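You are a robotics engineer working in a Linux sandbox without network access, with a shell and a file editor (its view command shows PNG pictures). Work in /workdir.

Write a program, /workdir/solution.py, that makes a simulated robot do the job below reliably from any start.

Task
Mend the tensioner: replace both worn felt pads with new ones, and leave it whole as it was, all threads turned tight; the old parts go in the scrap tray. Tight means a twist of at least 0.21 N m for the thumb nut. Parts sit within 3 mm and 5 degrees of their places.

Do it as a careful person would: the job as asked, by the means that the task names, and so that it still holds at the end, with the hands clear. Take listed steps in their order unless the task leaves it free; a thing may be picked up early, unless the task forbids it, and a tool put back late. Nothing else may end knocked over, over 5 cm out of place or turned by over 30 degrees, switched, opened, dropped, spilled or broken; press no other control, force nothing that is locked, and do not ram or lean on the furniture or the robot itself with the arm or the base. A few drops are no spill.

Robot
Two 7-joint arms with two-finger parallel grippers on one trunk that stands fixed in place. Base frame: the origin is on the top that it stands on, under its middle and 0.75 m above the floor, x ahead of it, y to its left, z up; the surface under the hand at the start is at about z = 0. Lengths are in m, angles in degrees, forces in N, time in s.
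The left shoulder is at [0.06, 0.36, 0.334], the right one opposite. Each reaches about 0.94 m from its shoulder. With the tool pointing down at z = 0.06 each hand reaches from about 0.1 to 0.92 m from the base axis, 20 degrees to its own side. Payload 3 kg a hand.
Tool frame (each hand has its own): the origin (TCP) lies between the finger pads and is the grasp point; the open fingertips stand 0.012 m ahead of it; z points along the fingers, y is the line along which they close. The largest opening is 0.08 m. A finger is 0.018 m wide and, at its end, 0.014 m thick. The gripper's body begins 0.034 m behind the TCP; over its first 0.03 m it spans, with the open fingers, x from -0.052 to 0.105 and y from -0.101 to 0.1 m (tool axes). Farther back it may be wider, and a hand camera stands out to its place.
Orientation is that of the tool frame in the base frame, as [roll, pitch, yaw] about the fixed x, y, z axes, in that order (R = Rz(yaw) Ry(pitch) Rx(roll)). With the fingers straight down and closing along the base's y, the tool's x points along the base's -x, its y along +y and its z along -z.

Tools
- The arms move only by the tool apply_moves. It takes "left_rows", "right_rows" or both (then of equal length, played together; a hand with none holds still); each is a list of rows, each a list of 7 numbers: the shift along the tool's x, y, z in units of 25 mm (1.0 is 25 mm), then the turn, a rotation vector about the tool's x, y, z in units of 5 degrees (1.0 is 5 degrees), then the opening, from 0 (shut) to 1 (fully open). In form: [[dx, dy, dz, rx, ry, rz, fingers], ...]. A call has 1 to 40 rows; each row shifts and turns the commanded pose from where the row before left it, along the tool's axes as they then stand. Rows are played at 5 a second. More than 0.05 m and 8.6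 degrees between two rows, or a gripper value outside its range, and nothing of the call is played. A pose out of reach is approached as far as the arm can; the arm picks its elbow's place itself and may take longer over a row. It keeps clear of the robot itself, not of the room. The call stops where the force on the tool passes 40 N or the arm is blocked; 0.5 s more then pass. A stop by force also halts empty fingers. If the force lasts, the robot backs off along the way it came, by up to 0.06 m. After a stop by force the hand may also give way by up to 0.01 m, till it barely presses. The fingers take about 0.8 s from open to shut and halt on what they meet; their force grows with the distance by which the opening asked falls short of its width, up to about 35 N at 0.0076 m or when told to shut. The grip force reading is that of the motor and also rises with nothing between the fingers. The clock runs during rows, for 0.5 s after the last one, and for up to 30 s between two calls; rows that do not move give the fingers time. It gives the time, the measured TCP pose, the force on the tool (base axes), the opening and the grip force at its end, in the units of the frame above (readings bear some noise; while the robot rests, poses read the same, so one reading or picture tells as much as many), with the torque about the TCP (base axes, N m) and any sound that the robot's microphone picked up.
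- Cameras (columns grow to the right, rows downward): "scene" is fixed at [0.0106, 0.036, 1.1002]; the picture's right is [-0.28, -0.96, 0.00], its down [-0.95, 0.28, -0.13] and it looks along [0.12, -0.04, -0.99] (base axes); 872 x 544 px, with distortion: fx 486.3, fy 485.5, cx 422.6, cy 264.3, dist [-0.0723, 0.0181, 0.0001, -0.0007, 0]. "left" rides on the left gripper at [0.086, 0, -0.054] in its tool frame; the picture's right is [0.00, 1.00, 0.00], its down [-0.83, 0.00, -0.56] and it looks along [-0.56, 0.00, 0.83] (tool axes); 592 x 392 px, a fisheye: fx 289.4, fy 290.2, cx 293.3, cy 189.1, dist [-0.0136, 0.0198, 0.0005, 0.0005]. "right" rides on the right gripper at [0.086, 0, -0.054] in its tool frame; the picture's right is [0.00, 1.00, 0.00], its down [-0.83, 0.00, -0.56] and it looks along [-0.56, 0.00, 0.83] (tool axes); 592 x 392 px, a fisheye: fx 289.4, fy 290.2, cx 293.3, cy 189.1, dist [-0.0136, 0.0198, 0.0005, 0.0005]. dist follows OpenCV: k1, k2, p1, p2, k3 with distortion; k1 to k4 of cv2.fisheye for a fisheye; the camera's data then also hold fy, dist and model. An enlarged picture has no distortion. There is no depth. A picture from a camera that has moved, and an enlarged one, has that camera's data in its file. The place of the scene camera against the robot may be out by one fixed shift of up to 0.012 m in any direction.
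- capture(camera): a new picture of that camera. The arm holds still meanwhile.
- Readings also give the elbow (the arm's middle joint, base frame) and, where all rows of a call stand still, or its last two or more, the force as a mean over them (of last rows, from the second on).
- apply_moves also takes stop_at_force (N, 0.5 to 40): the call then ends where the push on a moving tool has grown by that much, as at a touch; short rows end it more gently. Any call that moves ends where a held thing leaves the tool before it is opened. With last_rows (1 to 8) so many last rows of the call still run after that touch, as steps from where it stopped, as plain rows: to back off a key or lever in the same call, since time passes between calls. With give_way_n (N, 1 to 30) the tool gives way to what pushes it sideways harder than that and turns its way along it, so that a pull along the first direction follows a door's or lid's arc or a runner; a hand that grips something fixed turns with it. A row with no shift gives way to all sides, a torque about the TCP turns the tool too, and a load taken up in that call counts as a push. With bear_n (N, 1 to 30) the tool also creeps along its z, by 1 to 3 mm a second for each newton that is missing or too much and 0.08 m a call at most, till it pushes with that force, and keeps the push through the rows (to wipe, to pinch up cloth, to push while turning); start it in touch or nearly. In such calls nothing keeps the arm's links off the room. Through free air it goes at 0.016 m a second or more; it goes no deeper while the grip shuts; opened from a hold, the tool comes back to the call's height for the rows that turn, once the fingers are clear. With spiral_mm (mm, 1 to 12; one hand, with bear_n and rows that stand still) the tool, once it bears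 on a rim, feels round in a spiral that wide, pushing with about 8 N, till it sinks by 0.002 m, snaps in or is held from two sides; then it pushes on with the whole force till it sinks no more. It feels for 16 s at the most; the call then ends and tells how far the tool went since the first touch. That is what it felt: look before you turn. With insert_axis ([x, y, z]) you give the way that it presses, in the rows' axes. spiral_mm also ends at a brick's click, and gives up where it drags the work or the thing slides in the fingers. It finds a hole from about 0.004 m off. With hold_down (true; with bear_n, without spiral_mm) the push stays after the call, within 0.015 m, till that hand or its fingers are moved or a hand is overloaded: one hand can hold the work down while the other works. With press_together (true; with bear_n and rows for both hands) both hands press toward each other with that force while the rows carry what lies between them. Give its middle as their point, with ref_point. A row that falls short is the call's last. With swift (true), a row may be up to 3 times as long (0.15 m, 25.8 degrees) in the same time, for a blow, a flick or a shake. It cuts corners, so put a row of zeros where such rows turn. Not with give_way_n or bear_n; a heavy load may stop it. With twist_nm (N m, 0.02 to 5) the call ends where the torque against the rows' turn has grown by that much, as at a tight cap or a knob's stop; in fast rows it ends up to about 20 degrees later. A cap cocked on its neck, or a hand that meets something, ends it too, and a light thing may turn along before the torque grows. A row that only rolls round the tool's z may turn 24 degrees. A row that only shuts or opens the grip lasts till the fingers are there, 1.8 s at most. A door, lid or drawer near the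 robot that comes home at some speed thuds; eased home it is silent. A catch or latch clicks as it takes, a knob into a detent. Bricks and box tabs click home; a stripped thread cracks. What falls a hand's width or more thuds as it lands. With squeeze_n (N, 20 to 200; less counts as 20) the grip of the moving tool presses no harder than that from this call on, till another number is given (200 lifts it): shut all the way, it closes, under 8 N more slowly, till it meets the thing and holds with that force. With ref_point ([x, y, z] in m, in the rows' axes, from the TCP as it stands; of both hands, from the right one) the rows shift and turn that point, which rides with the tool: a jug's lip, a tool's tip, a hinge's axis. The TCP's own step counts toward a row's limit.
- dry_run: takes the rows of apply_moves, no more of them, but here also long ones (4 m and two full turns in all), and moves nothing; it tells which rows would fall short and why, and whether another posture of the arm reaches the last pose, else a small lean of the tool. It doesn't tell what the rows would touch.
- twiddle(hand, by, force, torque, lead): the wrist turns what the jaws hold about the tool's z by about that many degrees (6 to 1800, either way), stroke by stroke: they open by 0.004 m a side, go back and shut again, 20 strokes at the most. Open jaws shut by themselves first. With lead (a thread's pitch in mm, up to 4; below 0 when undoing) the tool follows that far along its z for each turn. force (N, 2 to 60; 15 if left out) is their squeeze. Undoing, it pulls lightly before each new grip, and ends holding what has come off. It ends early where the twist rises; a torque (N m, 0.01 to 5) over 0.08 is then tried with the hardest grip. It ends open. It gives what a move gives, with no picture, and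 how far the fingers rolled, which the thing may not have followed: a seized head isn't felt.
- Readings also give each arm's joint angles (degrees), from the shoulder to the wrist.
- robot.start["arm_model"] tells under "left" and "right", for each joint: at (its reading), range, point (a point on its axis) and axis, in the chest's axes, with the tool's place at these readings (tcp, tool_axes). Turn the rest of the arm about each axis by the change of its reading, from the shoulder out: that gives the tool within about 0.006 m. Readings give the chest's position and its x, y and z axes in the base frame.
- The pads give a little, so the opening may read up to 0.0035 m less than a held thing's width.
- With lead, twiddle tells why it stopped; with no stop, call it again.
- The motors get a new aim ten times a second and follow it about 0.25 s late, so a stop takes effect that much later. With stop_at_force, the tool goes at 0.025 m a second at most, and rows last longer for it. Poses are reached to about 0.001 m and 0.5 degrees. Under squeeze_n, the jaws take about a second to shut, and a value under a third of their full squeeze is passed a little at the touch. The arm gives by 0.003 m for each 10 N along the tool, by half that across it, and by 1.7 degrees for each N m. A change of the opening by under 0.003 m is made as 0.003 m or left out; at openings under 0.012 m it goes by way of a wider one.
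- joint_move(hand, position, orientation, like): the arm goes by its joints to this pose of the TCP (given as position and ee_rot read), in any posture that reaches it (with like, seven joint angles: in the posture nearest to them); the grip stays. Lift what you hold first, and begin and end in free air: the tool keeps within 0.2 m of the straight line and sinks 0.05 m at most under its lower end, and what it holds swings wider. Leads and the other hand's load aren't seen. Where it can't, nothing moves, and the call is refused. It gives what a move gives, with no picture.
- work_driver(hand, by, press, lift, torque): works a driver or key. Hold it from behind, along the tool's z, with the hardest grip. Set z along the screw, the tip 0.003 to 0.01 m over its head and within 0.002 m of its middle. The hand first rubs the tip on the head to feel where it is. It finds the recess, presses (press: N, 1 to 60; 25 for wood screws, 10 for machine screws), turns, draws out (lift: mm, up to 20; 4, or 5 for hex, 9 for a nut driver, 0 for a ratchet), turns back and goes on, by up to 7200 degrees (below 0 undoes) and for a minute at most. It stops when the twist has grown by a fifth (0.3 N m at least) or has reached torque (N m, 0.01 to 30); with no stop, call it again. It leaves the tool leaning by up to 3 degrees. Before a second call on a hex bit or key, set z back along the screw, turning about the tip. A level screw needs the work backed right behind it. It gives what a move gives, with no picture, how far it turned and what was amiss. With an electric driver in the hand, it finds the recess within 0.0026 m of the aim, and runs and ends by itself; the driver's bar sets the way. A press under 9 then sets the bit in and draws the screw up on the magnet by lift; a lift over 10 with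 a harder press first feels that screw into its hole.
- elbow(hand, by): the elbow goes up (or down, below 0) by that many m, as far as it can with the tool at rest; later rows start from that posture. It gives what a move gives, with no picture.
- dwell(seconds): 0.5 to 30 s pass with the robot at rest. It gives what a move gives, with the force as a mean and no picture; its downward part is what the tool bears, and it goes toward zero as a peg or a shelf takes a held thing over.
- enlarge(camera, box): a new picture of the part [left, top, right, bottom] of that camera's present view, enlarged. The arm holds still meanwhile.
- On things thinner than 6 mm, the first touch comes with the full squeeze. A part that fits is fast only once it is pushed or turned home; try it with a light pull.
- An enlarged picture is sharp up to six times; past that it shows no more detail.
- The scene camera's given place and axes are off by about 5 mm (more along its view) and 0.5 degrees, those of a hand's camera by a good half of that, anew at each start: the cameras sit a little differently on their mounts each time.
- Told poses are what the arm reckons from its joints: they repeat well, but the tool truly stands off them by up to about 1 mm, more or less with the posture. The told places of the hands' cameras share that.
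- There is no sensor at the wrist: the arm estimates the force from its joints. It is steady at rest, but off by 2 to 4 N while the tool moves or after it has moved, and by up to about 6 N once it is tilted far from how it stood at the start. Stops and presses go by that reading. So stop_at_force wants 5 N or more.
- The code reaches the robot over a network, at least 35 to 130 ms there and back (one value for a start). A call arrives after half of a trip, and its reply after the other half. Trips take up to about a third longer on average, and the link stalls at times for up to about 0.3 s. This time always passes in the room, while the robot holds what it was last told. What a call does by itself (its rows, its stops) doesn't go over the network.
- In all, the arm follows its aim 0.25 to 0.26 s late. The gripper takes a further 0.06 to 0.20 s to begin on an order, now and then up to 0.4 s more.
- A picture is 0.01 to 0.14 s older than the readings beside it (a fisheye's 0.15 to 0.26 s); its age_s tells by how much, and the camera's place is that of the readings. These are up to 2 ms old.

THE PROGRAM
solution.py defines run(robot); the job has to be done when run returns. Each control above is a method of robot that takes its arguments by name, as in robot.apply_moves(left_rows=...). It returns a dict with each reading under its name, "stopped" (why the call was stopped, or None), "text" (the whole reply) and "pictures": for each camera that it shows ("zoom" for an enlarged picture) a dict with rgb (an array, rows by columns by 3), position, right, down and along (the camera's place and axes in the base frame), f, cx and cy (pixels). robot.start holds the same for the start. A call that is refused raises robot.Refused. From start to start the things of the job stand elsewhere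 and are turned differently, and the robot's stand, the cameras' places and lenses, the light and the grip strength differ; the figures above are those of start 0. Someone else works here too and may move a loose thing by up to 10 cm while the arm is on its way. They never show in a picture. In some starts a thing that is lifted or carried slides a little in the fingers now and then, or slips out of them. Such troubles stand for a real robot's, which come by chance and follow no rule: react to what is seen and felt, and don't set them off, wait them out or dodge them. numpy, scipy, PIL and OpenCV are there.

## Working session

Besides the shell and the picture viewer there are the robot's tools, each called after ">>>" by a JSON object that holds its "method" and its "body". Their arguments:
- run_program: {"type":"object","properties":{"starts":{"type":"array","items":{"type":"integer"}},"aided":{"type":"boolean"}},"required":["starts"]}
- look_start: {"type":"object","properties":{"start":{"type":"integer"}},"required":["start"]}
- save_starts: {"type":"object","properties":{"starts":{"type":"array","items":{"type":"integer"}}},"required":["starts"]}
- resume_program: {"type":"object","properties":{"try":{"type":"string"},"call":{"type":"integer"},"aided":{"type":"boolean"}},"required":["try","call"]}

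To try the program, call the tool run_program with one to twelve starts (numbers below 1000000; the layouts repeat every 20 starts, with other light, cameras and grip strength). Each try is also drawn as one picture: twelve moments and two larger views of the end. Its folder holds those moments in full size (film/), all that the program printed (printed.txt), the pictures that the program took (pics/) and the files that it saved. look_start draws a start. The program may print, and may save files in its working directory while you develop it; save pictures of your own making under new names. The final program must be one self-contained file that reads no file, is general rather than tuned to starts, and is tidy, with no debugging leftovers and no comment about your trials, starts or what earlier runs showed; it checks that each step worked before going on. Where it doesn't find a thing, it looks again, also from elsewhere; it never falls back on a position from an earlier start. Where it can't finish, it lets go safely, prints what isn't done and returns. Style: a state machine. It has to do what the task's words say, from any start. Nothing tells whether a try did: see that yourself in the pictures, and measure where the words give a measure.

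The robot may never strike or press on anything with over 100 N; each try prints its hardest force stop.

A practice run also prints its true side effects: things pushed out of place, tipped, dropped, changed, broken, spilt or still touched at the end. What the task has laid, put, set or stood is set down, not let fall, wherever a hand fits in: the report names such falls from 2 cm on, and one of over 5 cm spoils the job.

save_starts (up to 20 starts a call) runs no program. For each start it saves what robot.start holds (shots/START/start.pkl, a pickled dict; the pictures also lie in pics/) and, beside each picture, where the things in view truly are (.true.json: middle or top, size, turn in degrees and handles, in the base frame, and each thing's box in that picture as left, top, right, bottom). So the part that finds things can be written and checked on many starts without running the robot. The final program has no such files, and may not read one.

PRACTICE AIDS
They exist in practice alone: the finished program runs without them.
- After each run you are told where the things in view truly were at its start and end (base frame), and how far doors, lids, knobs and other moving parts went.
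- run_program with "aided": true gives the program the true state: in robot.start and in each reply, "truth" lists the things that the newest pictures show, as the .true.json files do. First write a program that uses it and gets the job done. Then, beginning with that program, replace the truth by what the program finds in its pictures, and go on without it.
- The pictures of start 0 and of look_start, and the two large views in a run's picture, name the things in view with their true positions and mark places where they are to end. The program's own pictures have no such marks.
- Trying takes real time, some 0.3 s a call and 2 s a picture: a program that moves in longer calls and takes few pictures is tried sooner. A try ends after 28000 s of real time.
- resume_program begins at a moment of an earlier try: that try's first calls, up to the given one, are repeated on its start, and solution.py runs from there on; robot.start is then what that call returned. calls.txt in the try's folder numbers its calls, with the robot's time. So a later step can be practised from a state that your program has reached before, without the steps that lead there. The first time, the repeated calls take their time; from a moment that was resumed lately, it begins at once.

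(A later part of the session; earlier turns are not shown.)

```bash
cd /workdir/dev/src; cat 00_head.py 10_parts.py 40_bench.py
```

```text
"""Mend the wire tensioner: replace its two worn felt pads.

The right arm does the work, guided by its hand camera; the left arm is put out of the way.
Lengths are in metres and angles in degrees unless a name says otherwise.
"""
from dataclasses import dataclass, replace
from itertools import islice, product, starmap

import cv2
import numpy as np
from scipy.spatial.transform import Rotation


# ---------------------------------------------------------------------------------------------
# The parts
# ---------------------------------------------------------------------------------------------

@dataclass(frozen=True)
class Kind:
    """Size and look of a part. Its frame lies in the middle of its top, x along its length."""
    name: str
    length: float
    width: float
    height: float
    colour: str
    grip_height: float = 0.0    # of the TCP over its top
    boss: float = 0.0           # how much of the height is a boss under its body
    soft: bool = False
    grooved: bool = False

    @property
    def middle(self):
        return np.array([0.0, 0.0, (self.boss - self.height) / 2])


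NUT = Kind('thumb nut', 0.030, 0.030, 0.016, 'yellow', 0.001, boss=0.005)
GUARD = Kind('wire guard', 0.102, 0.044, 0.008, 'yellow', 0.0055)
PLATE = Kind('pressure plate', 0.094, 0.036, 0.008, 'grey', 0.0055)
NEW_PAD = Kind('new pad', 0.088, 0.028, 0.010, 'grey', 0.0045, soft=True)
WORN_PAD = Kind('worn pad', 0.088, 0.028, 0.010, 'grey', 0.0045, soft=True, grooved=True)
TRAY = Kind('scrap tray', 0.150, 0.130, 0.028, 'red')

WORN_STACK = [WORN_PAD, WORN_PAD, PLATE, GUARD]
MENDED_STACK = [NEW_PAD, NEW_PAD, PLATE, GUARD]

STUD_OFFSET = 0.032
STUD_TOP = 0.081
HOLE_RADIUS = 0.0048
BASE_TOP = 0.012
PEDESTAL_TOP = 0.028
GUARD_TOP = 0.064
NUT_TOP = 0.080
TRAY_FLOOR = 0.004
TRAY_WALL = 0.004
BENCH = (-0.16, 0.70, -0.62, 0.62)

UP = np.array([0.0, 0.0, 1.0])


def turn(axes, degrees):
    return Rotation.from_euler(axes, degrees, degrees=True).as_matrix()


def wrap(degrees, around=0.0, period=360.0):
    return around + (degrees - around + period / 2) % period - period / 2


def direction(degrees):
    return np.array([np.cos(np.radians(degrees)), np.sin(np.radians(degrees)), 0.0])


def apart(a, b):
    """Distance between two points as seen from above."""
    return float(np.hypot(a[0] - b[0], a[1] - b[1]))


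def lattice(xs, ys, zs):
    return np.stack(np.meshgrid(xs, ys, zs, indexing='ij'), -1).reshape(-1, 3)


@dataclass(frozen=True, eq=False)
class Frame:
    """A position and an orientation."""
    p: np.ndarray
    R: np.ndarray

    @staticmethod
    def level(x, y, z, yaw=0.0):
        return Frame(np.array([x, y, z], float), turn('z', yaw))

    def __matmul__(self, other):
        return Frame(self.p + self.R @ other.p, self.R @ other.R)

    def inverse(self):
        return Frame(-self.R.T @ self.p, self.R.T)

    def apply(self, points):
        return np.asarray(points) @ self.R.T + self.p

    def nudged(self, step):
        """This frame after a shift and a rotation vector (radians) along its own axes."""
        return self @ Frame(np.array(step[:3], float), Rotation.from_rotvec(step[3:6]).as_matrix())

    def at_height(self, z):
        return Frame(np.array([self.p[0], self.p[1], z]), self.R)

    def facing(self, yaw):
        """This frame, or the same turned end for end if that lies nearer to a yaw."""
        return self @ Frame.level(0, 0, 0, wrap(self.yaw, yaw, 180) - self.yaw)

    @property
    def yaw(self):
        return float(np.degrees(np.arctan2(self.R[1, 0], self.R[0, 0])))

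    @property
    def angle(self):
        return float(np.degrees(Rotation.from_matrix(self.R).magnitude()))


@dataclass(eq=False)
class Part:
    kind: Kind
    pose: Frame
    located: bool = False       # by a search from all sides

    @property
    def middle(self):
        return self.pose.apply(self.kind.middle)

    @property
    def tilt(self):
        return float(np.degrees(np.arccos(np.clip(self.pose.R[2, 2], -1, 1))))

    @property
    def is_level(self):
        return self.tilt < 1 or self.tilt > 179

    @property
    def lies_on_mat(self):
        """Flat and the right way up."""
        return self.tilt < 1 and abs(self.pose.p[2] - self.kind.height) < 0.002

    @property
    def bearing(self):
        """Which way a bar points as seen from above, or which way a nut is tipped."""
        x, y, _ = self.pose.R[:, 2 if self.kind is NUT and not self.is_level else 0]
        return float(np.degrees(np.arctan2(y, x)))

    def slope(self, heading):
        """How far the part is tipped up toward a heading."""
        ahead = direction(heading)
        if self.kind is NUT:
            return float(np.degrees(np.arctan2(-self.pose.R[:, 2] @ ahead, self.pose.R[2, 2])))
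        return wrap(float(np.degrees(np.arctan2(self.pose.R[2, 0], self.pose.R[:, 0] @ ahead))), 0, 180)

    @staticmethod
    def lying(kind, middle, heading, slope=0.0):
        orientation = turn('yz', [-slope, heading])
        return Part(kind, Frame(middle - orientation @ kind.middle, orientation))


# ---------------------------------------------------------------------------------------------
# Room on the bench
# ---------------------------------------------------------------------------------------------

TALL = 0.28
PALM_CLEARANCE, FINGER_CLEARANCE = 0.006, 0.001
NO_LOAD = np.zeros((0, 3))
PALM = np.vstack([lattice(np.linspace(-0.027, 0.027, 5), np.linspace(-0.102, 0.102, 19), [-0.035]),
                  lattice([-0.034, 0.034], np.linspace(-0.104, 0.104, 9), [-0.06, -0.1]),
                  lattice(np.linspace(0.07, 0.105, 4), np.linspace(-0.03, 0.03, 5), [-0.041]),
                  lattice([0.05, 0.12], [-0.03, 0, 0.03], [-0.075]),
                  lattice([-0.04, -0.052], [-0.02, 0, 0.02], [-0.044, -0.062, -0.082]),
                  *[arc(0, -back, 0.065, 0, 360, 12)[0] for back in (0.12, 0.17, 0.22, 0.29)]])


def finger_points(opening):
    """Points on the skin of the fingers, in the tool frame."""
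    tip = lattice([-0.009, 0, 0.009], opening / 2 + np.array([0, 0.007, 0.014]), [0.012])
    link = lattice([-0.01, 0.01], [opening / 2], [0]) + np.array([[[0, 0.02, -0.008]], [[0, 0.032, -0.02]]])
    finger = np.vstack([tip, *link])
    return np.vstack([finger, finger * [1, -1, 1]])


def footprint(kind, grown=0.0):
    """Points over the bottom of a rectangle round a part, in the part's frame."""
    xs, ys = (np.linspace(-half, half, int(half / 0.005) + 2)
              for half in (kind.length / 2 + grown, kind.width / 2 + grown))
    return lattice(xs, ys, [-kind.height])


def skin(kind):
    """Points over a part's surface, in its own frame."""
    if kind is NUT:
        rings = (0, 0.015), (NUT.boss - NUT.height, 0.015), (-NUT.height, 0.008)
        return np.vstack([arc(0, z, radius, 0, 360, 16)[0] for z, radius in rings])
    return np.vstack([footprint(kind), footprint(kind) + kind.height * UP])


@dataclass(frozen=True, eq=False)
class Box:
    """Something that stands on the bench, given by the middle of its top and its extent."""
    pose: Frame
    length: float
    width: float
    loose: bool = False

    def covers(self, points, margin=0.0):
        local = np.abs(self.pose.inverse().apply(points))
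        return (local[..., 0] < self.length / 2 + margin) & (local[..., 1] < self.width / 2 + margin)


LEFT_FOOT = Box(Frame.level(0.02, 0.36, TALL), 0.22, 0.13)


def box_of(part):
    frame = Frame.level(*part.middle[:2], 0, part.bearing)
    points = (frame.inverse() @ part.pose).apply(skin(part.kind))
    return Box(frame.at_height(points[:, 2].max()), *2 * np.abs(points[:, :2]).max(0), loose=True)


def boxes_at(pose, sizes):
    return [Box((pose @ Frame.level(x, y, 0)).at_height(top), length, width) for x, y, top, length, width in sizes]


def tensioner_boxes(site, stack=MENDED_STACK, with_nuts=(True, True)):
    """Base, its tabs, spool, pedestal, the parts of the stack, and the studs or their nuts."""
    sizes = [(0, 0.0485, BASE_TOP, 0.140, 0.177), (0, 0, 0.008, 0.186, 0.030),
             (0, 0.085, 0.088, 0.076, 0.076), (0, 0, PEDESTAL_TOP, 0.090, 0.030)]
    for kind in stack:
        sizes.append((0, 0, sizes[-1][2] + kind.height, kind.length, kind.width))
    for x, with_nut in zip((STUD_OFFSET, -STUD_OFFSET), with_nuts):
        sizes.append((x, 0, 0.09, NUT.width, NUT.width) if with_nut else (x, 0, STUD_TOP, 0.008, 0.008))
    return boxes_at(site, sizes)


def tray_boxes(tray):
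    """Floor and walls."""
    x, y = (TRAY.length - TRAY_WALL) / 2, (TRAY.width - TRAY_WALL) / 2
    return boxes_at(tray, [(0, 0, TRAY_FLOOR, TRAY.length, TRAY.width),
                           *[(side * x, 0, TRAY.height, TRAY_WALL, TRAY.width) for side in (-1, 1)],
                           *[(0, side * y, TRAY.height, TRAY.length, TRAY_WALL) for side in (-1, 1)]])


class Bench:
    """How tall things on the bench can be at most: space through which the mat was seen is free."""
    CELL = 0.005

    def __init__(self):
        self.grid = ground_grid(0.0, self.CELL)
        self.heights = np.full(self.grid.shape[:2], TALL, np.float32)

    def add(self, view):
        bare = bare_mat(view)
        for z in (0.0, 0.03, 0.06, 0.09, 0.13, 0.18):
            pixels, told = plan_pixels(view, self.grid + z * UP)
            free = cv2.erode(told * cv2.remap(bare, np.float32(pixels), None, cv2.INTER_NEAREST), np.ones((3, 3)))
            self.heights[(free > 0) & (self.heights > z)] = z

    def clear(self, box):
        """Forget a low thing that has been taken away."""
        self.heights[box.covers(self.grid, 0.02) & (self.heights < 0.07)] = 0

    def lies_open(self, kind, pose):
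        """Whether there is room round a part, as there is not round a picture of one."""
        rim = footprint(kind, 0.018)
        rim = rim[~Box(Frame.level(0, 0, 0), kind.length, kind.width).covers(rim, 0.012)]
        return np.mean(self.heights[self.cells(pose.apply(rim))] < 0.07) > 0.5

    def cells(self, points):
        index = np.rint((points[..., :2] - self.grid[0, 0, :2]) / self.CELL).astype(int)
        return tuple(np.moveaxis(np.clip(index, 0, np.array(self.heights.shape) - 1), -1, 0))


class Room:
    """The free space over a bench on which these boxes stand; ignored ones are about to be moved."""

    def __init__(self, bench, boxes, ignored=()):
        self.bench, self.boxes = bench, boxes
        heights = bench.heights.copy()
        for box in [*boxes, *ignored]:
            heights[box.covers(bench.grid, 0.018)] = 0
        by_robot = LEFT_FOOT.covers(bench.grid, 0.07) | (bench.grid[..., 0] < -0.02)
        heights[by_robot] = 0       # the arm keeps clear of the robot by itself
        heights[LEFT_FOOT.covers(bench.grid)] = TALL
        heights = cv2.morphologyEx(heights, cv2.MORPH_OPEN, np.ones((3, 3)))
        self.heights = cv2.dilate(heights, np.ones((3, 3)))

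    def has(self, points, margin=0.004):
        if (points[:, 2] < self.heights[self.bench.cells(points)]).any():
            return False
        for box in self.boxes:
            low = points[points[:, 2] < box.pose.p[2]]
            if len(low) and box.covers(low, margin).any():
                return False
        return True

    def takes(self, stance, load=NO_LOAD, opening=None):
        """Whether the hand fits in here, together with the points of its load."""
        tool, fingers = stance.frame, finger_points(stance.opening if opening is None else opening)
        return (self.has(tool.apply(PALM) - PALM_CLEARANCE * UP)
                and self.has(tool.apply(fingers) - FINGER_CLEARANCE * UP, 0.002)
                and self.has(tool.apply(load) + 0.004 * UP))

    def is_solid(self, points):
        """Which points lie within a box or something tall."""
        solid = self.heights[self.bench.cells(points)] > 0.1
        for box in self.boxes:
            solid |= box.covers(points) & (points[..., 2] < box.pose.p[2] - 0.001)
        return solid

    def gaps_under(self, points):
        """How far points lie over the mat or the top of a box; below 0 if they are a little sunk into it."""
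        gaps = points[..., 2]
        for box in self.boxes:
            over = points[..., 2] - box.pose.p[2]
            if box.loose:       # it may have been knocked aside
                over = np.abs(over)
            gaps = np.where(box.covers(points, -0.004) & (over > -0.01), np.minimum(gaps, over), gaps)
        return gaps

    def openness(self, height):
        """For each cell, the distance to the nearest thing that is taller than this."""
        free = self.heights < height
        for box in self.boxes:
            free &= ~box.covers(self.bench.grid) | (box.pose.p[2] < height)
        return cv2.distanceTransform(np.uint8(free), cv2.DIST_L2, 5) * self.bench.CELL
```

```bash
cd /workdir/dev/src; cat 45_plan.py
```

```text
# ---------------------------------------------------------------------------------------------
# Choosing grasps, places and ways
# ---------------------------------------------------------------------------------------------

TRAVEL = 0.12       # TCP height for carrying parts about
HIGH = 0.31         # TCP height from which the hand clears all on the bench
NEAR = 0.035        # the last of a descent goes by feel
LEAST_PITCH = -25


def plain_hold(kind):
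    """The frame of a part in the tool frame when it is held squarely by its middle."""
    return Frame(kind.grip_height * UP, turn('x', 180))


def pinch(kind):
    """Felt is only pinched, since it binds on the studs when squeezed hard."""
    return kind.width - 0.0018


@dataclass(frozen=True)
class Grasp:
    """A way to take hold of a part: off its middle, askew to it, with the hand leant."""
    along: float = 0.0
    skew: float = 0.0
    pitch: float = 0.0
    flip: float = 0.0
    depth: float = 0.0      # lower than on a part that lies flat
    play: float = 0.016     # between the open fingers and the part

    def offset(self, part, heading):
        """From the part's middle to the point between the fingers."""
        slope = np.radians(part.slope(part.bearing + self.flip))
        return self.along * (np.cos(slope) * direction(heading) + np.sin(slope) * UP)

    def stance(self, part):
        kind, bearing = part.kind, part.bearing + self.flip
        skew, pitch = np.radians([abs(self.skew), abs(self.pitch)])
        dip = 0.012 * (np.cos(pitch) - 1) + 0.009 * np.sin(pitch)
        rise = kind.grip_height - kind.middle[2] + dip - self.depth
        point = part.middle + self.offset(part, bearing) + rise * UP
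        opening = kind.width / np.cos(skew) + 0.018 * np.tan(skew) + self.play
        return Stance(point, wrap(bearing + self.skew, natural_heading(point)), self.pitch, 0.0, opening)

    def hold(self, part):
        """The part's frame in the tool frame once the fingers have shut and squared it."""
        stance, bearing = self.stance(part), part.bearing + self.flip
        shift = self.offset(part, bearing) - self.offset(part, stance.heading) * np.cos(np.radians(self.skew / 1.5))
        return stance.frame.inverse() @ Part.lying(part.kind, part.middle + shift, stance.heading,
                                                   part.slope(bearing)).pose

    def bites(self, kind):
        """Whether the fingers can close on both long sides of a part."""
        skew = np.radians(abs(self.skew))
        spread = (kind.width / 2 + 0.009 * np.sin(skew)) * np.tan(skew) + 0.009 * np.cos(skew)
        return kind is NUT or abs(self.along) + spread < kind.length / 2 + 0.001

    def awkwardness(self, part):
        set_down, at_last = righted(part.kind, part.slope(part.bearing + self.flip) - self.pitch)
        depth = abs(self.depth - (0 if part.is_level else 0.005))
        return (abs(self.along) / 0.012 + abs(self.skew) / 12 + abs(self.pitch) / 8 + self.flip / 400
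                + depth / 0.002 + (0.016 - self.play) / 0.004 + abs(at_last) / 2 + abs(wrap(set_down - at_last)) / 7)


def righted(kind, lean):
    """The slope at which to set down a part that slopes by lean in an upright hand, and that at which it will rest.

    The hand cannot lean far enough to right a nut that is upside down, but it can stand it on its rim.
    """
    aims = ((0, 62, 30), (90, 16, 50), (-90, 16, 50), (180, 25, 30)) if kind is NUT else ((0, 90, 30),)
    for aim, slack, most_pitch in aims:
        slope = wrap(lean + np.clip(wrap(aim - lean), LEAST_PITCH, most_pitch))
        if abs(wrap(slope - aim)) <= slack:
            return slope, aim
    return lean, 180


def grasps(part):
    """All ways to take a part that lies loose, the plainest first."""
    if part.kind is NUT:
        alongs, skews, flips = [0], [0], range(0, 360, 15)
        if not part.is_level:
            skews, flips = (0, 12, -12), (0, 180)
    else:
        alongs, skews = (0, 0.012, -0.012, 0.024, -0.024, 0.035, -0.035), (0, 15, -15, 30, -30, 45, -45)
        flips = (0, 180) if part.tilt < 55 else ()
    depths, plays = ([0], [0.016]) if part.lies_on_mat else ((0.005, 0.002, 0, -0.002, -0.004), (0.016, 0.008))
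    options = product(alongs, skews, (0, 10, -10, 19, -19, LEAST_PITCH, 30, 40), flips, depths, plays)
    biting = [grasp for grasp in starmap(Grasp, options) if grasp.bites(part.kind)]
    return sorted(biting, key=lambda grasp: grasp.awkwardness(part))


def shifts_into_open(part, room):
    """Free shifts of a part, each with the bearing of the face to push on; the most helpful first."""
    body = part.pose.apply(skin(part.kind)) + 0.003 * UP
    openness = np.minimum(0.04, room.openness(0.005)) + np.minimum(0.15, room.openness(0.1))
    free = [(far * direction(face + slant), face)
            for far, face, slant in product((0.07, 0.035), part.bearing + np.arange(0, 360, 90), (0, 25, -25))
            if all(room.has(body + near * direction(face + slant), -0.003) for near in np.arange(far, 0.015, -0.015))]
    return sorted(free, key=lambda option: -openness[room.bench.cells(body + option[0])].mean())


def pushes(part, room):
    """Strokes of the shut fingers, as (start, end), that push a part from behind."""
    box = box_of(part)
    for (shift, face), pitch, z in product(shifts_into_open(part, room), (0, -20, 20), (0.016, 0.028)):
        ahead, sideways = direction(face), round((face - part.bearing) / 90) % 2
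        back = np.array([*part.middle[:2], z]) - ahead * ((box.width if sideways else box.length) / 2 + 0.02)
        asides = (0, 0.03, -0.03) if sideways and part.kind is not NUT else (0,)
        for aside, swing in product(asides, (0, 90, 180, 270, 45, 135, 225, 315)):
            point = back + aside * direction(part.bearing)
            start = Stance(point, wrap(face + swing, natural_heading(point)), pitch, 0.0, 0.0)
            if z - 0.009 < box.pose.p[2]:
                yield start, replace(start, p=point + shift + 0.008 * ahead)


def drags(part, room):
    """Strokes of the shut fingers that slide felt by its top."""
    shifts = shifts_into_open(part, room)[:1] if part.kind.soft and part.is_level else ()
    for (shift, _), pitch, along, swing in product(shifts, (0, -20, 20), (0, 0.025, -0.025), range(-135, 136, 15)):
        point = part.pose.apply([along, 0, 0.014])
        start = Stance(point, natural_heading(point) + swing, pitch, 0.0, 0.0)
        yield start, replace(start, p=point + shift)


def parking_places(kind, yaws, grasp, site, room, others):
    """Poses on the bare mat from which a part is easily taken again with a grasp.

    The best lie near the tensioner, but in the open and away from the other loose parts.
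    """
    spots = lattice(np.arange(0.12, 0.6, 0.015), np.arange(-0.45, 0.4, 0.015), [kind.height])
    spots = spots[[0.34 < apart(spot, SHOULDER) < 0.68 for spot in spots]]
    cost = np.linalg.norm(spots - site.p, axis=1) - 2.5 * np.minimum(0.17, room.openness(0.1)[room.bench.cells(spots)])
    for part in others:
        wish = 0.16 if part.kind is NEW_PAD else 0.08
        cost += 2 * np.maximum(0, wish - np.linalg.norm(spots - part.pose.p, axis=1))
    for elbow_room, spot, yaw in product((0.03, 0.01), spots[np.argsort(cost)], yaws):
        pose = Frame.level(*spot, yaw)
        again = grasp.stance(Part(kind, pose))
        nearby = (replace(again, p=again.p + 0.4 * elbow_room * direction(way)) for way in (0, 90, 180, 270))
        if (may_reach(again) and may_reach(hover_over(again))
                and room.has(pose.apply(footprint(kind, elbow_room)) + 0.001 * UP) and all(map(room.takes, nearby))):
            yield pose


def tray_places(tray, floors):
    """Poses in the tray for a pad, each with the height of what it will rest on; the plainest first.

    The tray may stand too near the shoulder for an upright hand, so the pad may also be tipped.
    """
    def awkwardness(option):
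        floor, _, across, along, roll, pitch, _ = option
        return floor, abs(roll) + 1.6 * abs(pitch) - 400 * abs(across) + 200 * abs(along)

    options = product(floors, (0, 90), (0.023, -0.023, 0.012, -0.012, 0), (0, 0.012, -0.012),
                      (0, 8, -8, 14, -14, 20, -20), (0, 10, -10, 20, -20, 30), (0, 180))
    for floor, yaw, across, along, roll, pitch, flip in sorted(options, key=awkwardness):
        pose = tray.facing(-90) @ Frame.level(0, 0, 0, yaw) @ Frame.level(along, across, 0, flip)
        yield pose @ Frame(np.zeros(3), turn('xy', [roll, -pitch])), floor


def low_ways(here, goal, hub):
    """Ways to a stance: straight, round a corner, or by way of the tensioner, which is the hub.

    The hand rather does not turn over the tensioner, where whatever slips out would hit an edge.
    """
    inner, outer = sorted((here.p, goal.p), key=lambda point: apart(point, hub))
    corners = [np.array([a[0], b[1], max(TRAVEL, min(a[2], b[2]))]) for a, b in ((inner, outer), (outer, inner))]
    if apart(inner, hub) < 0.06 < apart(outer, hub):
        yield [replace(here, p=outer), replace(goal, p=outer), goal]
    yield [goal]
    for via in (*corners, hub):
        yield [replace(here, p=via), replace(goal, p=via), goal]
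        yield [Stance(via, goal.heading, opening=goal.opening), goal]
        yield [Stance(via, here.heading, opening=goal.opening), goal]


def high_ways(here, goal, hub):
    """Ways up and over everything on the bench."""
    up, over = here.at_height(max(HIGH, here.p[2])), goal.at_height(max(HIGH, goal.p[2]))
    yield [up, over, goal]
    yield [up, Stance(hub, -90, opening=goal.opening).at_height(HIGH), over, goal]


def lookouts(spot, heading):
    """Stances with a heading from which the hand's camera sees a spot, the best first."""
    for aside, z in ((0, 0.15), (0, 0.22), (0.06, 0.15), (0.06, 0.22), (0.11, 0.22), (0.11, HIGH)):
        for way in range(0, 360, 60 if aside else 360):
            shift = (0.03 + 0.3 * aside) * direction(heading) + aside * direction(way)
            yield Stance(np.array([*spot[:2], z]) + shift, heading)


def hover_over(goal):
    """Where the hand waits above a stance: straight up at first, then back along its lean."""
    near, axis = goal.raised(NEAR), goal.frame.R[:, 2]
    return replace(near, p=near.p + axis * max(0.0, TRAVEL - near.p[2]) / axis[2])
```

```bash
cd /workdir/dev/src; cat 50_job.py | head -400
```

```text
# ---------------------------------------------------------------------------------------------
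# The job
# ---------------------------------------------------------------------------------------------

LOOKOUTS = [Stance(np.array(point), heading, pitch) for point, heading, pitch in (
    ([0.36, -0.20, 0.36], -90, 12), ([0.27, 0.10, 0.31], -90, 12), ([0.24, 0.24, 0.31], -90, 20),
    ([0.22, 0.12, 0.31], 0, 12), ([0.24, 0.10, 0.31], -200, 20), ([0.40, -0.25, 0.31], -200, 12),
    ([0.36, -0.15, 0.31], -20, 12))]
LEFT_ARM_AWAY = dict(position=[0.367, 0.419, 0.832], orientation=[-173.0, 8.9, -179.1],
                     like=[60, -8, -60, 35, 0, 140, 0])

TO_UNDO, OFF, TO_TIGHTEN, TIGHT = 'to undo', 'off', 'to tighten', 'tight'
HALF_TURNS = 13                 # from where a nut's thread takes until it is home
LEAD = 0.000625                 # of half a turn
UNDO_FROM, TIGHTEN_FROM = -160, 20
LEAST_TWIST, AMPLE_TWIST = 0.27, 0.45
SURE = 0.45
PATIENCE, MOST_STEPS = 20, 160


class Job:
    """The state machine. Each state is a method that returns the next state."""

    def __init__(self, robot):
        self.robot, self.arm, self.left_arm = robot, Arm(robot, 'right'), Arm(robot, 'left')
        self.bench, self.mount, self.mat = Bench(), np.zeros(6), None
        self.site = self.tray = None        # the frames of the guard in its place, and of the tray
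        self.stack = list(WORN_STACK)
        self.nuts, self.half_turns = [TO_UNDO, TO_UNDO], [HALF_TURNS, HALF_TURNS]
        self.idle_twist = []
        self.loose, self.scrap = [], []     # parts on the bench; poses of pads in the tray's frame
        self.refuted, self.taken = [], []   # parts that were not there; places found occupied
        self.held = self.hold = None        # the kind in the hand, and its frame in the tool's
        self.doubts = False                 # whether the last hold could not be made out
        self.astray = None                  # the part to be searched for if the step fails
        self.fell = False                   # whether that part was not set down but slipped out
        self.views, self.tour = [], iter(LOOKOUTS)
        self.resume = self.make_room

    def run(self):
        state, troubles = self.make_room, 0
        for _ in range(MOST_STEPS):
            try:
                state = state()
            except (Trouble, self.robot.Refused) as trouble:
                print(f'Trouble in {state.__name__}: {trouble}')
                state, troubles = self.recover, troubles + 1
            if state is None:
                return
            if troubles > PATIENCE:
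                break
        self.give_up()

    # ----- states: getting ready

    def make_room(self):
        left = self.left_arm
        left.move(left.stance.at_height(0.45), replace(left.stance, p=np.array([0.46, 0.40, 0.68])))
        self.resume = self.survey
        self.robot.joint_move(hand='left', **LEFT_ARM_AWAY)
        self.arm.move(self.arm.stance.at_height(0.42), replace(LOOKOUTS[0].at_height(0.42), heading=-135))
        return self.survey

    def survey(self):
        """Find the tensioner by its guard, seen alike from two places."""
        views = []
        for lookout in LOOKOUTS:
            self.arm.move(lookout)
            views.append(self.look())
            guard = find_guard(views[-1])
            if guard and may_reach(over := Stance(guard.at_height(HIGH).p + [-0.02, 0.03, 0], -90, 12)):
                self.arm.move(over)
                views.append(self.look())
                if (again := find_guard(views[-1])) and apart(guard.p, again.p) < 0.025:
                    self.site, self.views = again.facing(-90), views
                    return self.measure
        raise Trouble('the tensioner is not in sight')

    def measure(self):
        """Look at the guard from all round, for its exact place and the camera's."""
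        views = []
        for swing, z in ((0, 0.22), (-80, 0.13), (0, 0.12), (80, 0.13)):
            self.arm.move(Stance(self.site.at_height(z).p, self.site.yaw + swing))
            views.append(self.look())
        mount, site = calibrate(views, self.site, studs_with_nuts)
        if min(support(view, GUARD, site, studs_with_nuts(site)) for view in views) < 0.75:
            raise Trouble('the guard could not be measured')
        self.mount, self.site = mount, site
        for view in [*self.views, views[0]][::-1]:
            view.camera = view.told.nudged(mount)
            self.note_tray(view)
            self.note(view, NEW_PAD)
        self.resume = self.decide
        return self.decide

    def decide(self):
        if self.held is WORN_PAD and self.holds_level():
            return self.discard
        if self.held is not None:
            if self.held is not self.wanted or not self.holds_squarely():
                return self.set_aside
            return self.start_nut if self.held is NUT else self.fit_part
        if self.astray is not None:
            return self.search
        if not all(part.lies_on_mat for part in self.loose):
            return self.fetch
        if TO_UNDO in self.nuts:
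            return self.undo_nut
        if TO_TIGHTEN in self.nuts:
            return self.tighten_nut
        if self.wanted is not None:
            return self.fetch
        return self.lift_off if self.stack != MENDED_STACK[:len(self.stack)] else self.inspect

    # ----- states: taking apart

    def undo_nut(self):
        stud = self.nuts.index(TO_UNDO)
        self.reach_nut(stud, UNDO_FROM)
        for _ in range(HALF_TURNS + 8):
            self.grip_nut(stud, UNDO_FROM)
            self.arm.move(replace(self.arm.stance, heading=UNDO_FROM + 180), swing=22.5)
            self.half_turns[stud] = max(-1, self.half_turns[stud] - 1)
            if self.half_turns[stud] < 0 and self.arm.feel(self.arm.height + 0.008, 8, 0.002, slack=0.01):
                self.nuts[stud], self.held, self.hold = OFF, NUT, plain_hold(NUT)
                self.rise()
                return self.set_aside
        raise Trouble('a thumb nut does not come off')

    def lift_off(self):
        part = Part(self.stack[-1], self.seat(self.stack))
        self.go(Grasp().stance(part).at_height(TRAVEL))
        self.stack.pop()
        self.astray = part
        if not self.sits(self.look(), part, bare_studs(self.site)):
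            raise Trouble(f'the {part.kind.name} is not seen on the stack')
        self.take(part, Grasp())
        return self.decide

    def set_aside(self):
        """Put the held part down on the mat, as nearly flat and upright as the hand can."""
        kind, room, here = self.held, self.room(whole=True), self.arm.stance
        leeway = 0.006 if self.measure_hold() else 0.02
        slope, at_last = righted(kind, Part(kind, here.frame @ self.hold).slope(here.heading) - here.pitch)
        yaws = [here.heading, *range(-270, 90, 45 if self.holds_level() else 15)] if kind is NUT else (-90, -180, 0)
        next_grasp = Grasp(pitch=LEAST_PITCH if at_last == 180 else 0)
        places = (Part.lying(kind, pose.p, pose.yaw, slope).pose
                  for pose in parking_places(kind, yaws, next_grasp, self.site, room, self.loose))
        way, goal = self.plan(room, (self.stance_on(pose, 0.0) for pose in places))
        self.arm.move(*way)
        self.put_down(goal, leeway)
        if abs(slope) < 3:
            self.astray = Part(kind, Frame.level(*self.astray.pose.p[:2], kind.height, self.astray.pose.yaw))
            if self.sight(self.astray):
                self.loose.insert(0, self.astray)
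                self.astray = None
        return self.decide

    def discard(self):
        if self.tray is None and not self.look_about(self.note_tray):
            raise Trouble('the scrap tray is nowhere in sight')
        tray = self.tray
        floors = [TRAY_FLOOR + level * WORN_PAD.height for level in range(len(self.scrap) + 1)]
        way, goal = self.plan(self.room(), starmap(self.stance_on, tray_places(tray, floors)))
        self.arm.move(*way)
        if not self.note_tray(self.look()):
            if not self.look_about(self.note_tray):
                raise Trouble('the scrap tray is nowhere in sight')
            return self.discard
        if apart(self.tray.p, tray.p) > 0.004 or abs(wrap(self.tray.yaw - tray.yaw)) > 3:
            return self.discard
        self.put_down(goal, 0.012)
        view, pad = self.look(), self.astray.pose
        self.note_tray(view)
        for seen in patches(view, WORN_PAD, pad.p[2]):
            if self.astray and apart(seen.p, pad.p) < 0.015 and self.in_tray(seen):
                self.scrap.append(self.tray.inverse() @ seen)
                self.astray = None
        return self.decide

    # ----- states: putting together

    def fetch(self):
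        """Pick up a part that has fallen awkwardly, or else the one that is wanted next."""
        part = self.sought
        if part is None:
            return self.comb
        room = self.room(but=part)
        options = ((grasp, grasp.stance(part)) for grasp in grasps(part))
        options = {stance: grasp for grasp, stance in options if stance.opening <= WIDE_OPEN}
        try:
            way, goal = self.plan(room, (goal for goal in options if room.takes(goal, opening=part.kind.width)))
        except Trouble:
            return self.shove
        self.arm.move(*way)
        grasp, planned = options[goal], part.pose
        for reach in (0.012, 0.016) if part.lies_on_mat else ():
            seen = self.sight(part) or part.located
            if not seen or apart(part.pose.p, planned.p) > reach or abs(wrap(part.pose.yaw - planned.yaw)) > 8:
                self.arm.move(way[-1])
                if not seen:
                    self.loose.remove(part)
                    self.astray = part
                return self.decide
            self.arm.move(grasp.stance(part).raised(NEAR))
        self.loose.remove(part)
        self.take(part, grasp)
        may_be_upside_down = part.kind is NUT and not part.lies_on_mat
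        return self.set_aside if may_be_upside_down else self.decide

    def fit_part(self):
        """Lower the held part over the studs."""
        kind = self.held
        seat = self.seat([*self.stack, kind])
        above = seat.at_height(STUD_TOP + kind.height + 0.012)
        self.go(self.stance_for(seat).at_height(TRAVEL))
        self.arm.move(self.stance_for(above))
        if not self.is_held_well():
            self.rise()
            return self.set_aside
        self.arm.settle(self.stance_for(above))
        home = self.stance_for(seat).p[2]
        for _ in range(3):
            if self.arm.feel(home - (0.0005 if kind.soft else 0.004), shift=0.002):
                break
            if self.arm.height < home + 0.002:
                break
            self.arm.feel_round(8, 3)
        if self.arm.height > home + 0.003:
            raise Trouble(f'the {kind.name} does not go down on the studs')
        self.let_go()
        self.arm.feel(STUD_TOP + 0.014, 10, 0.005)
        self.arm.move(Grasp().stance(Part(kind, seat)).at_height(TRAVEL))
        if not self.sits(self.look(), Part(kind, seat), bare_studs(self.site)):
            raise Trouble(f'the {kind.name} does not sit in its place')
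        self.stack.append(kind)
        self.astray = None
        return self.decide

    def start_nut(self):
        stud = self.nuts.index(OFF)
        seat = Frame.level(*studs(self.site)[stud][:2], NUT_TOP + HALF_TURNS * LEAD, TIGHTEN_FROM)
        self.go(self.stance_for(seat).at_height(TRAVEL))
        if not self.is_held_well():
            return self.set_aside
        goal = self.stance_for(seat)
        self.arm.settle(goal.raised(0.015))
        if self.arm.feel(goal.p[2] - 0.006, shift=0.002):
            raise Trouble('the thumb nut met no stud')
        if self.arm.height > goal.p[2] + 0.004:
            self.arm.feel_round(6, 3)
        if self.arm.height > goal.p[2] + 0.004:
            raise Trouble('the thumb nut does not go onto its stud')
        self.let_go()
        self.nuts[stud], self.half_turns[stud], self.astray = TO_TIGHTEN, 0, None
        return self.tighten_nut

    def tighten_nut(self):
        stud = self.nuts.index(TO_TIGHTEN)
        self.reach_nut(stud, TIGHTEN_FROM)
        twist = 0.0
        for _ in range(HALF_TURNS + 10):
            self.grip_nut(stud, TIGHTEN_FROM)
            end = replace(self.arm.stance, heading=TIGHTEN_FROM - 180)
            if self.half_turns[stud] < HALF_TURNS - 2 and not self.arm.play([end], swing=22.5, twist_nm=0.3):
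                self.idle_twist.append(self.arm.read('moment')[2])
            else:
                twist = self.turn_by_feel(end)
            if twist >= LEAST_TWIST:
                break
            self.half_turns[stud] += self.arm.stance.heading < end.heading + 90
        if twist < LEAST_TWIST or self.half_turns[stud] < HALF_TURNS - 4:
            self.nuts[stud], self.half_turns[stud] = TO_UNDO, min(self.half_turns[stud], HALF_TURNS)
            raise Trouble('a thumb nut does not come home tight on its thread')
        print(f'A thumb nut is tight, at {twist:.2f} N m.')
        self.nuts[stud] = TIGHT
        self.rise()
        return self.decide

    def inspect(self):
        self.go(Stance(self.site.at_height(TRAVEL).p, self.site.yaw))
        if not self.sits(self.look(), Part(GUARD, self.site), studs_with_nuts(self.site)):
            raise Trouble('the guard is not seen in its place')
        self.go(LOOKOUTS[0])
        print('The tensioner is mended.')

    # ----- states: when something has gone wrong

    def recover(self):
        if self.resume != self.decide:
            self.arm.move(self.arm.stance.at_height(max(HIGH, self.arm.stance.p[2])))
            return self.resume
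        self.arm.rest()
        if not self.grips(self.held):
            self.fell |= self.held is not None
            self.let_go()
        self.rise()
        return self.decide if self.held is None else self.set_aside

    def search(self):
        """Find out where a part has got to."""
        lost, self.astray = self.astray, None
        part = self.locate(lost)
        if part is None:
            self.refuted.append(lost)
            raise Trouble(f'the {lost.kind.name} is not near where it was')
        self.enter(part)
        return self.decide

    def comb(self):
        """Look all over the bench for the part that is wanted: from afar, and then spot by spot."""
        kind = self.wanted
        if self.look_about(lambda view: self.note(view, kind, 0.25)):
            self.astray = self.loose.pop() if kind is NUT else None     # which may lie upside down
            return self.decide
        spots = lattice((0.08, 0.26, 0.44), np.arange(-0.54, 0.55, 0.18), [kind.height])
        for spot in sorted(spots, key=lambda spot: apart(spot, self.site.p)):
            if part := self.locate(Part(kind, Frame.level(*spot))):
                self.enter(part)
                return self.decide
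        print(f'The {kind.name} is nowhere on the bench.')
        return self.give_up

    def shove(self):
        """Bring a part that the fingers cannot get round into the open."""
        noted = self.sought
        self.loose.remove(noted)
        part = self.locate(noted)
        if part is None:
            self.refuted.append(noted)
            return self.decide
        if apart(part.middle, noted.middle) > 0.01 or part.kind is WORN_PAD and self.in_tray(part.pose):
            self.enter(part)
            return self.decide
        room, strokes = self.room(but=part), {}
        for options in (pushes, drags):
            strokes.update(islice((stroke for stroke in options(part, room)
                                   if all(self.fits(room, stance) for stance in stroke)), 120))
        self.astray = part
        way, start = self.plan(room, strokes)
        self.arm.move(*way, start.raised(NEAR))
        on_top = box_of(part).covers(start.p)
        if self.arm.feel(start.p[2] - 0.008 * on_top) != on_top:
            self.arm.play([strokes[start].at_height(self.arm.stance.p[2] - 0.002 * on_top)], 0.004, stop_at_force=20)
            self.bench.clear(box_of(part))
        self.arm.balks.append(start)    # in case that it has not helped
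        self.rise()
        return self.search

    def give_up(self):
        try:
            if self.held is not None:
                self.rise()
                self.set_aside()
        except (Trouble, self.robot.Refused):
            self.arm.play([self.arm.stance.at_height(0.012)], 0.004, stop_at_force=6)
        self.arm.fingers(min(WIDE_OPEN, self.arm.read('opening') + 0.02))
        self.arm.play([self.arm.stance.at_height(HIGH)])
        print(f'Not finished. On the studs: {", ".join(kind.name for kind in self.stack) or "nothing"}; '
              f'thumb nuts: {" and ".join(self.nuts)}; worn pads in the tray: {len(self.scrap)} of 2.')

    # ----- what is known

    @property
    def wanted(self):
        """The kind of part to be brought next, if any."""
        if self.stack.count(WORN_PAD) + len(self.scrap) < 2:
            return WORN_PAD
        if self.stack == MENDED_STACK:
            return NUT if OFF in self.nuts else None
        return MENDED_STACK[len(self.stack)] if self.stack == MENDED_STACK[:len(self.stack)] else None

    @property
    def sought(self):
        """The loose part to be picked up next, if one is known."""
        fallen = [part for part in self.loose if not part.lies_on_mat]
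        return next(iter(fallen + [part for part in self.loose if part.kind is self.wanted]), None)

    @property
    def scrapped(self):
        return [Part(WORN_PAD, self.tray @ pose) for pose in self.scrap]

    def enter(self, part):
        """Enter a part that has been found. What fell where it belongs counts as loose, to be set down anew."""
        kind, seat = part.kind, self.seat([*self.stack, part.kind])
        fell, self.fell = self.fell, False
        stud = int(np.argmin([apart(part.pose.p, stud) for stud in studs(self.site)]))
        if kind is NUT and part.tilt < 1 and apart(part.pose.p, studs(self.site)[stud]) < 0.004:
            self.nuts[stud], self.half_turns[stud] = TO_TIGHTEN if self.stack == MENDED_STACK else TO_UNDO, 0
        elif kind is not NUT and part.is_level and np.linalg.norm(part.pose.p - seat.p) < 0.004 and not fell:
            self.stack.append(kind)
        elif kind is WORN_PAD and self.in_tray(part.pose) and not fell:
            self.scrap.append(self.tray.inverse() @ part.pose)
        else:
            self.loose.insert(0, part)

    def seat(self, stack):
        """The pose of the top part of a stack."""
        return self.site.at_height(PEDESTAL_TOP + sum(kind.height for kind in stack))
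```

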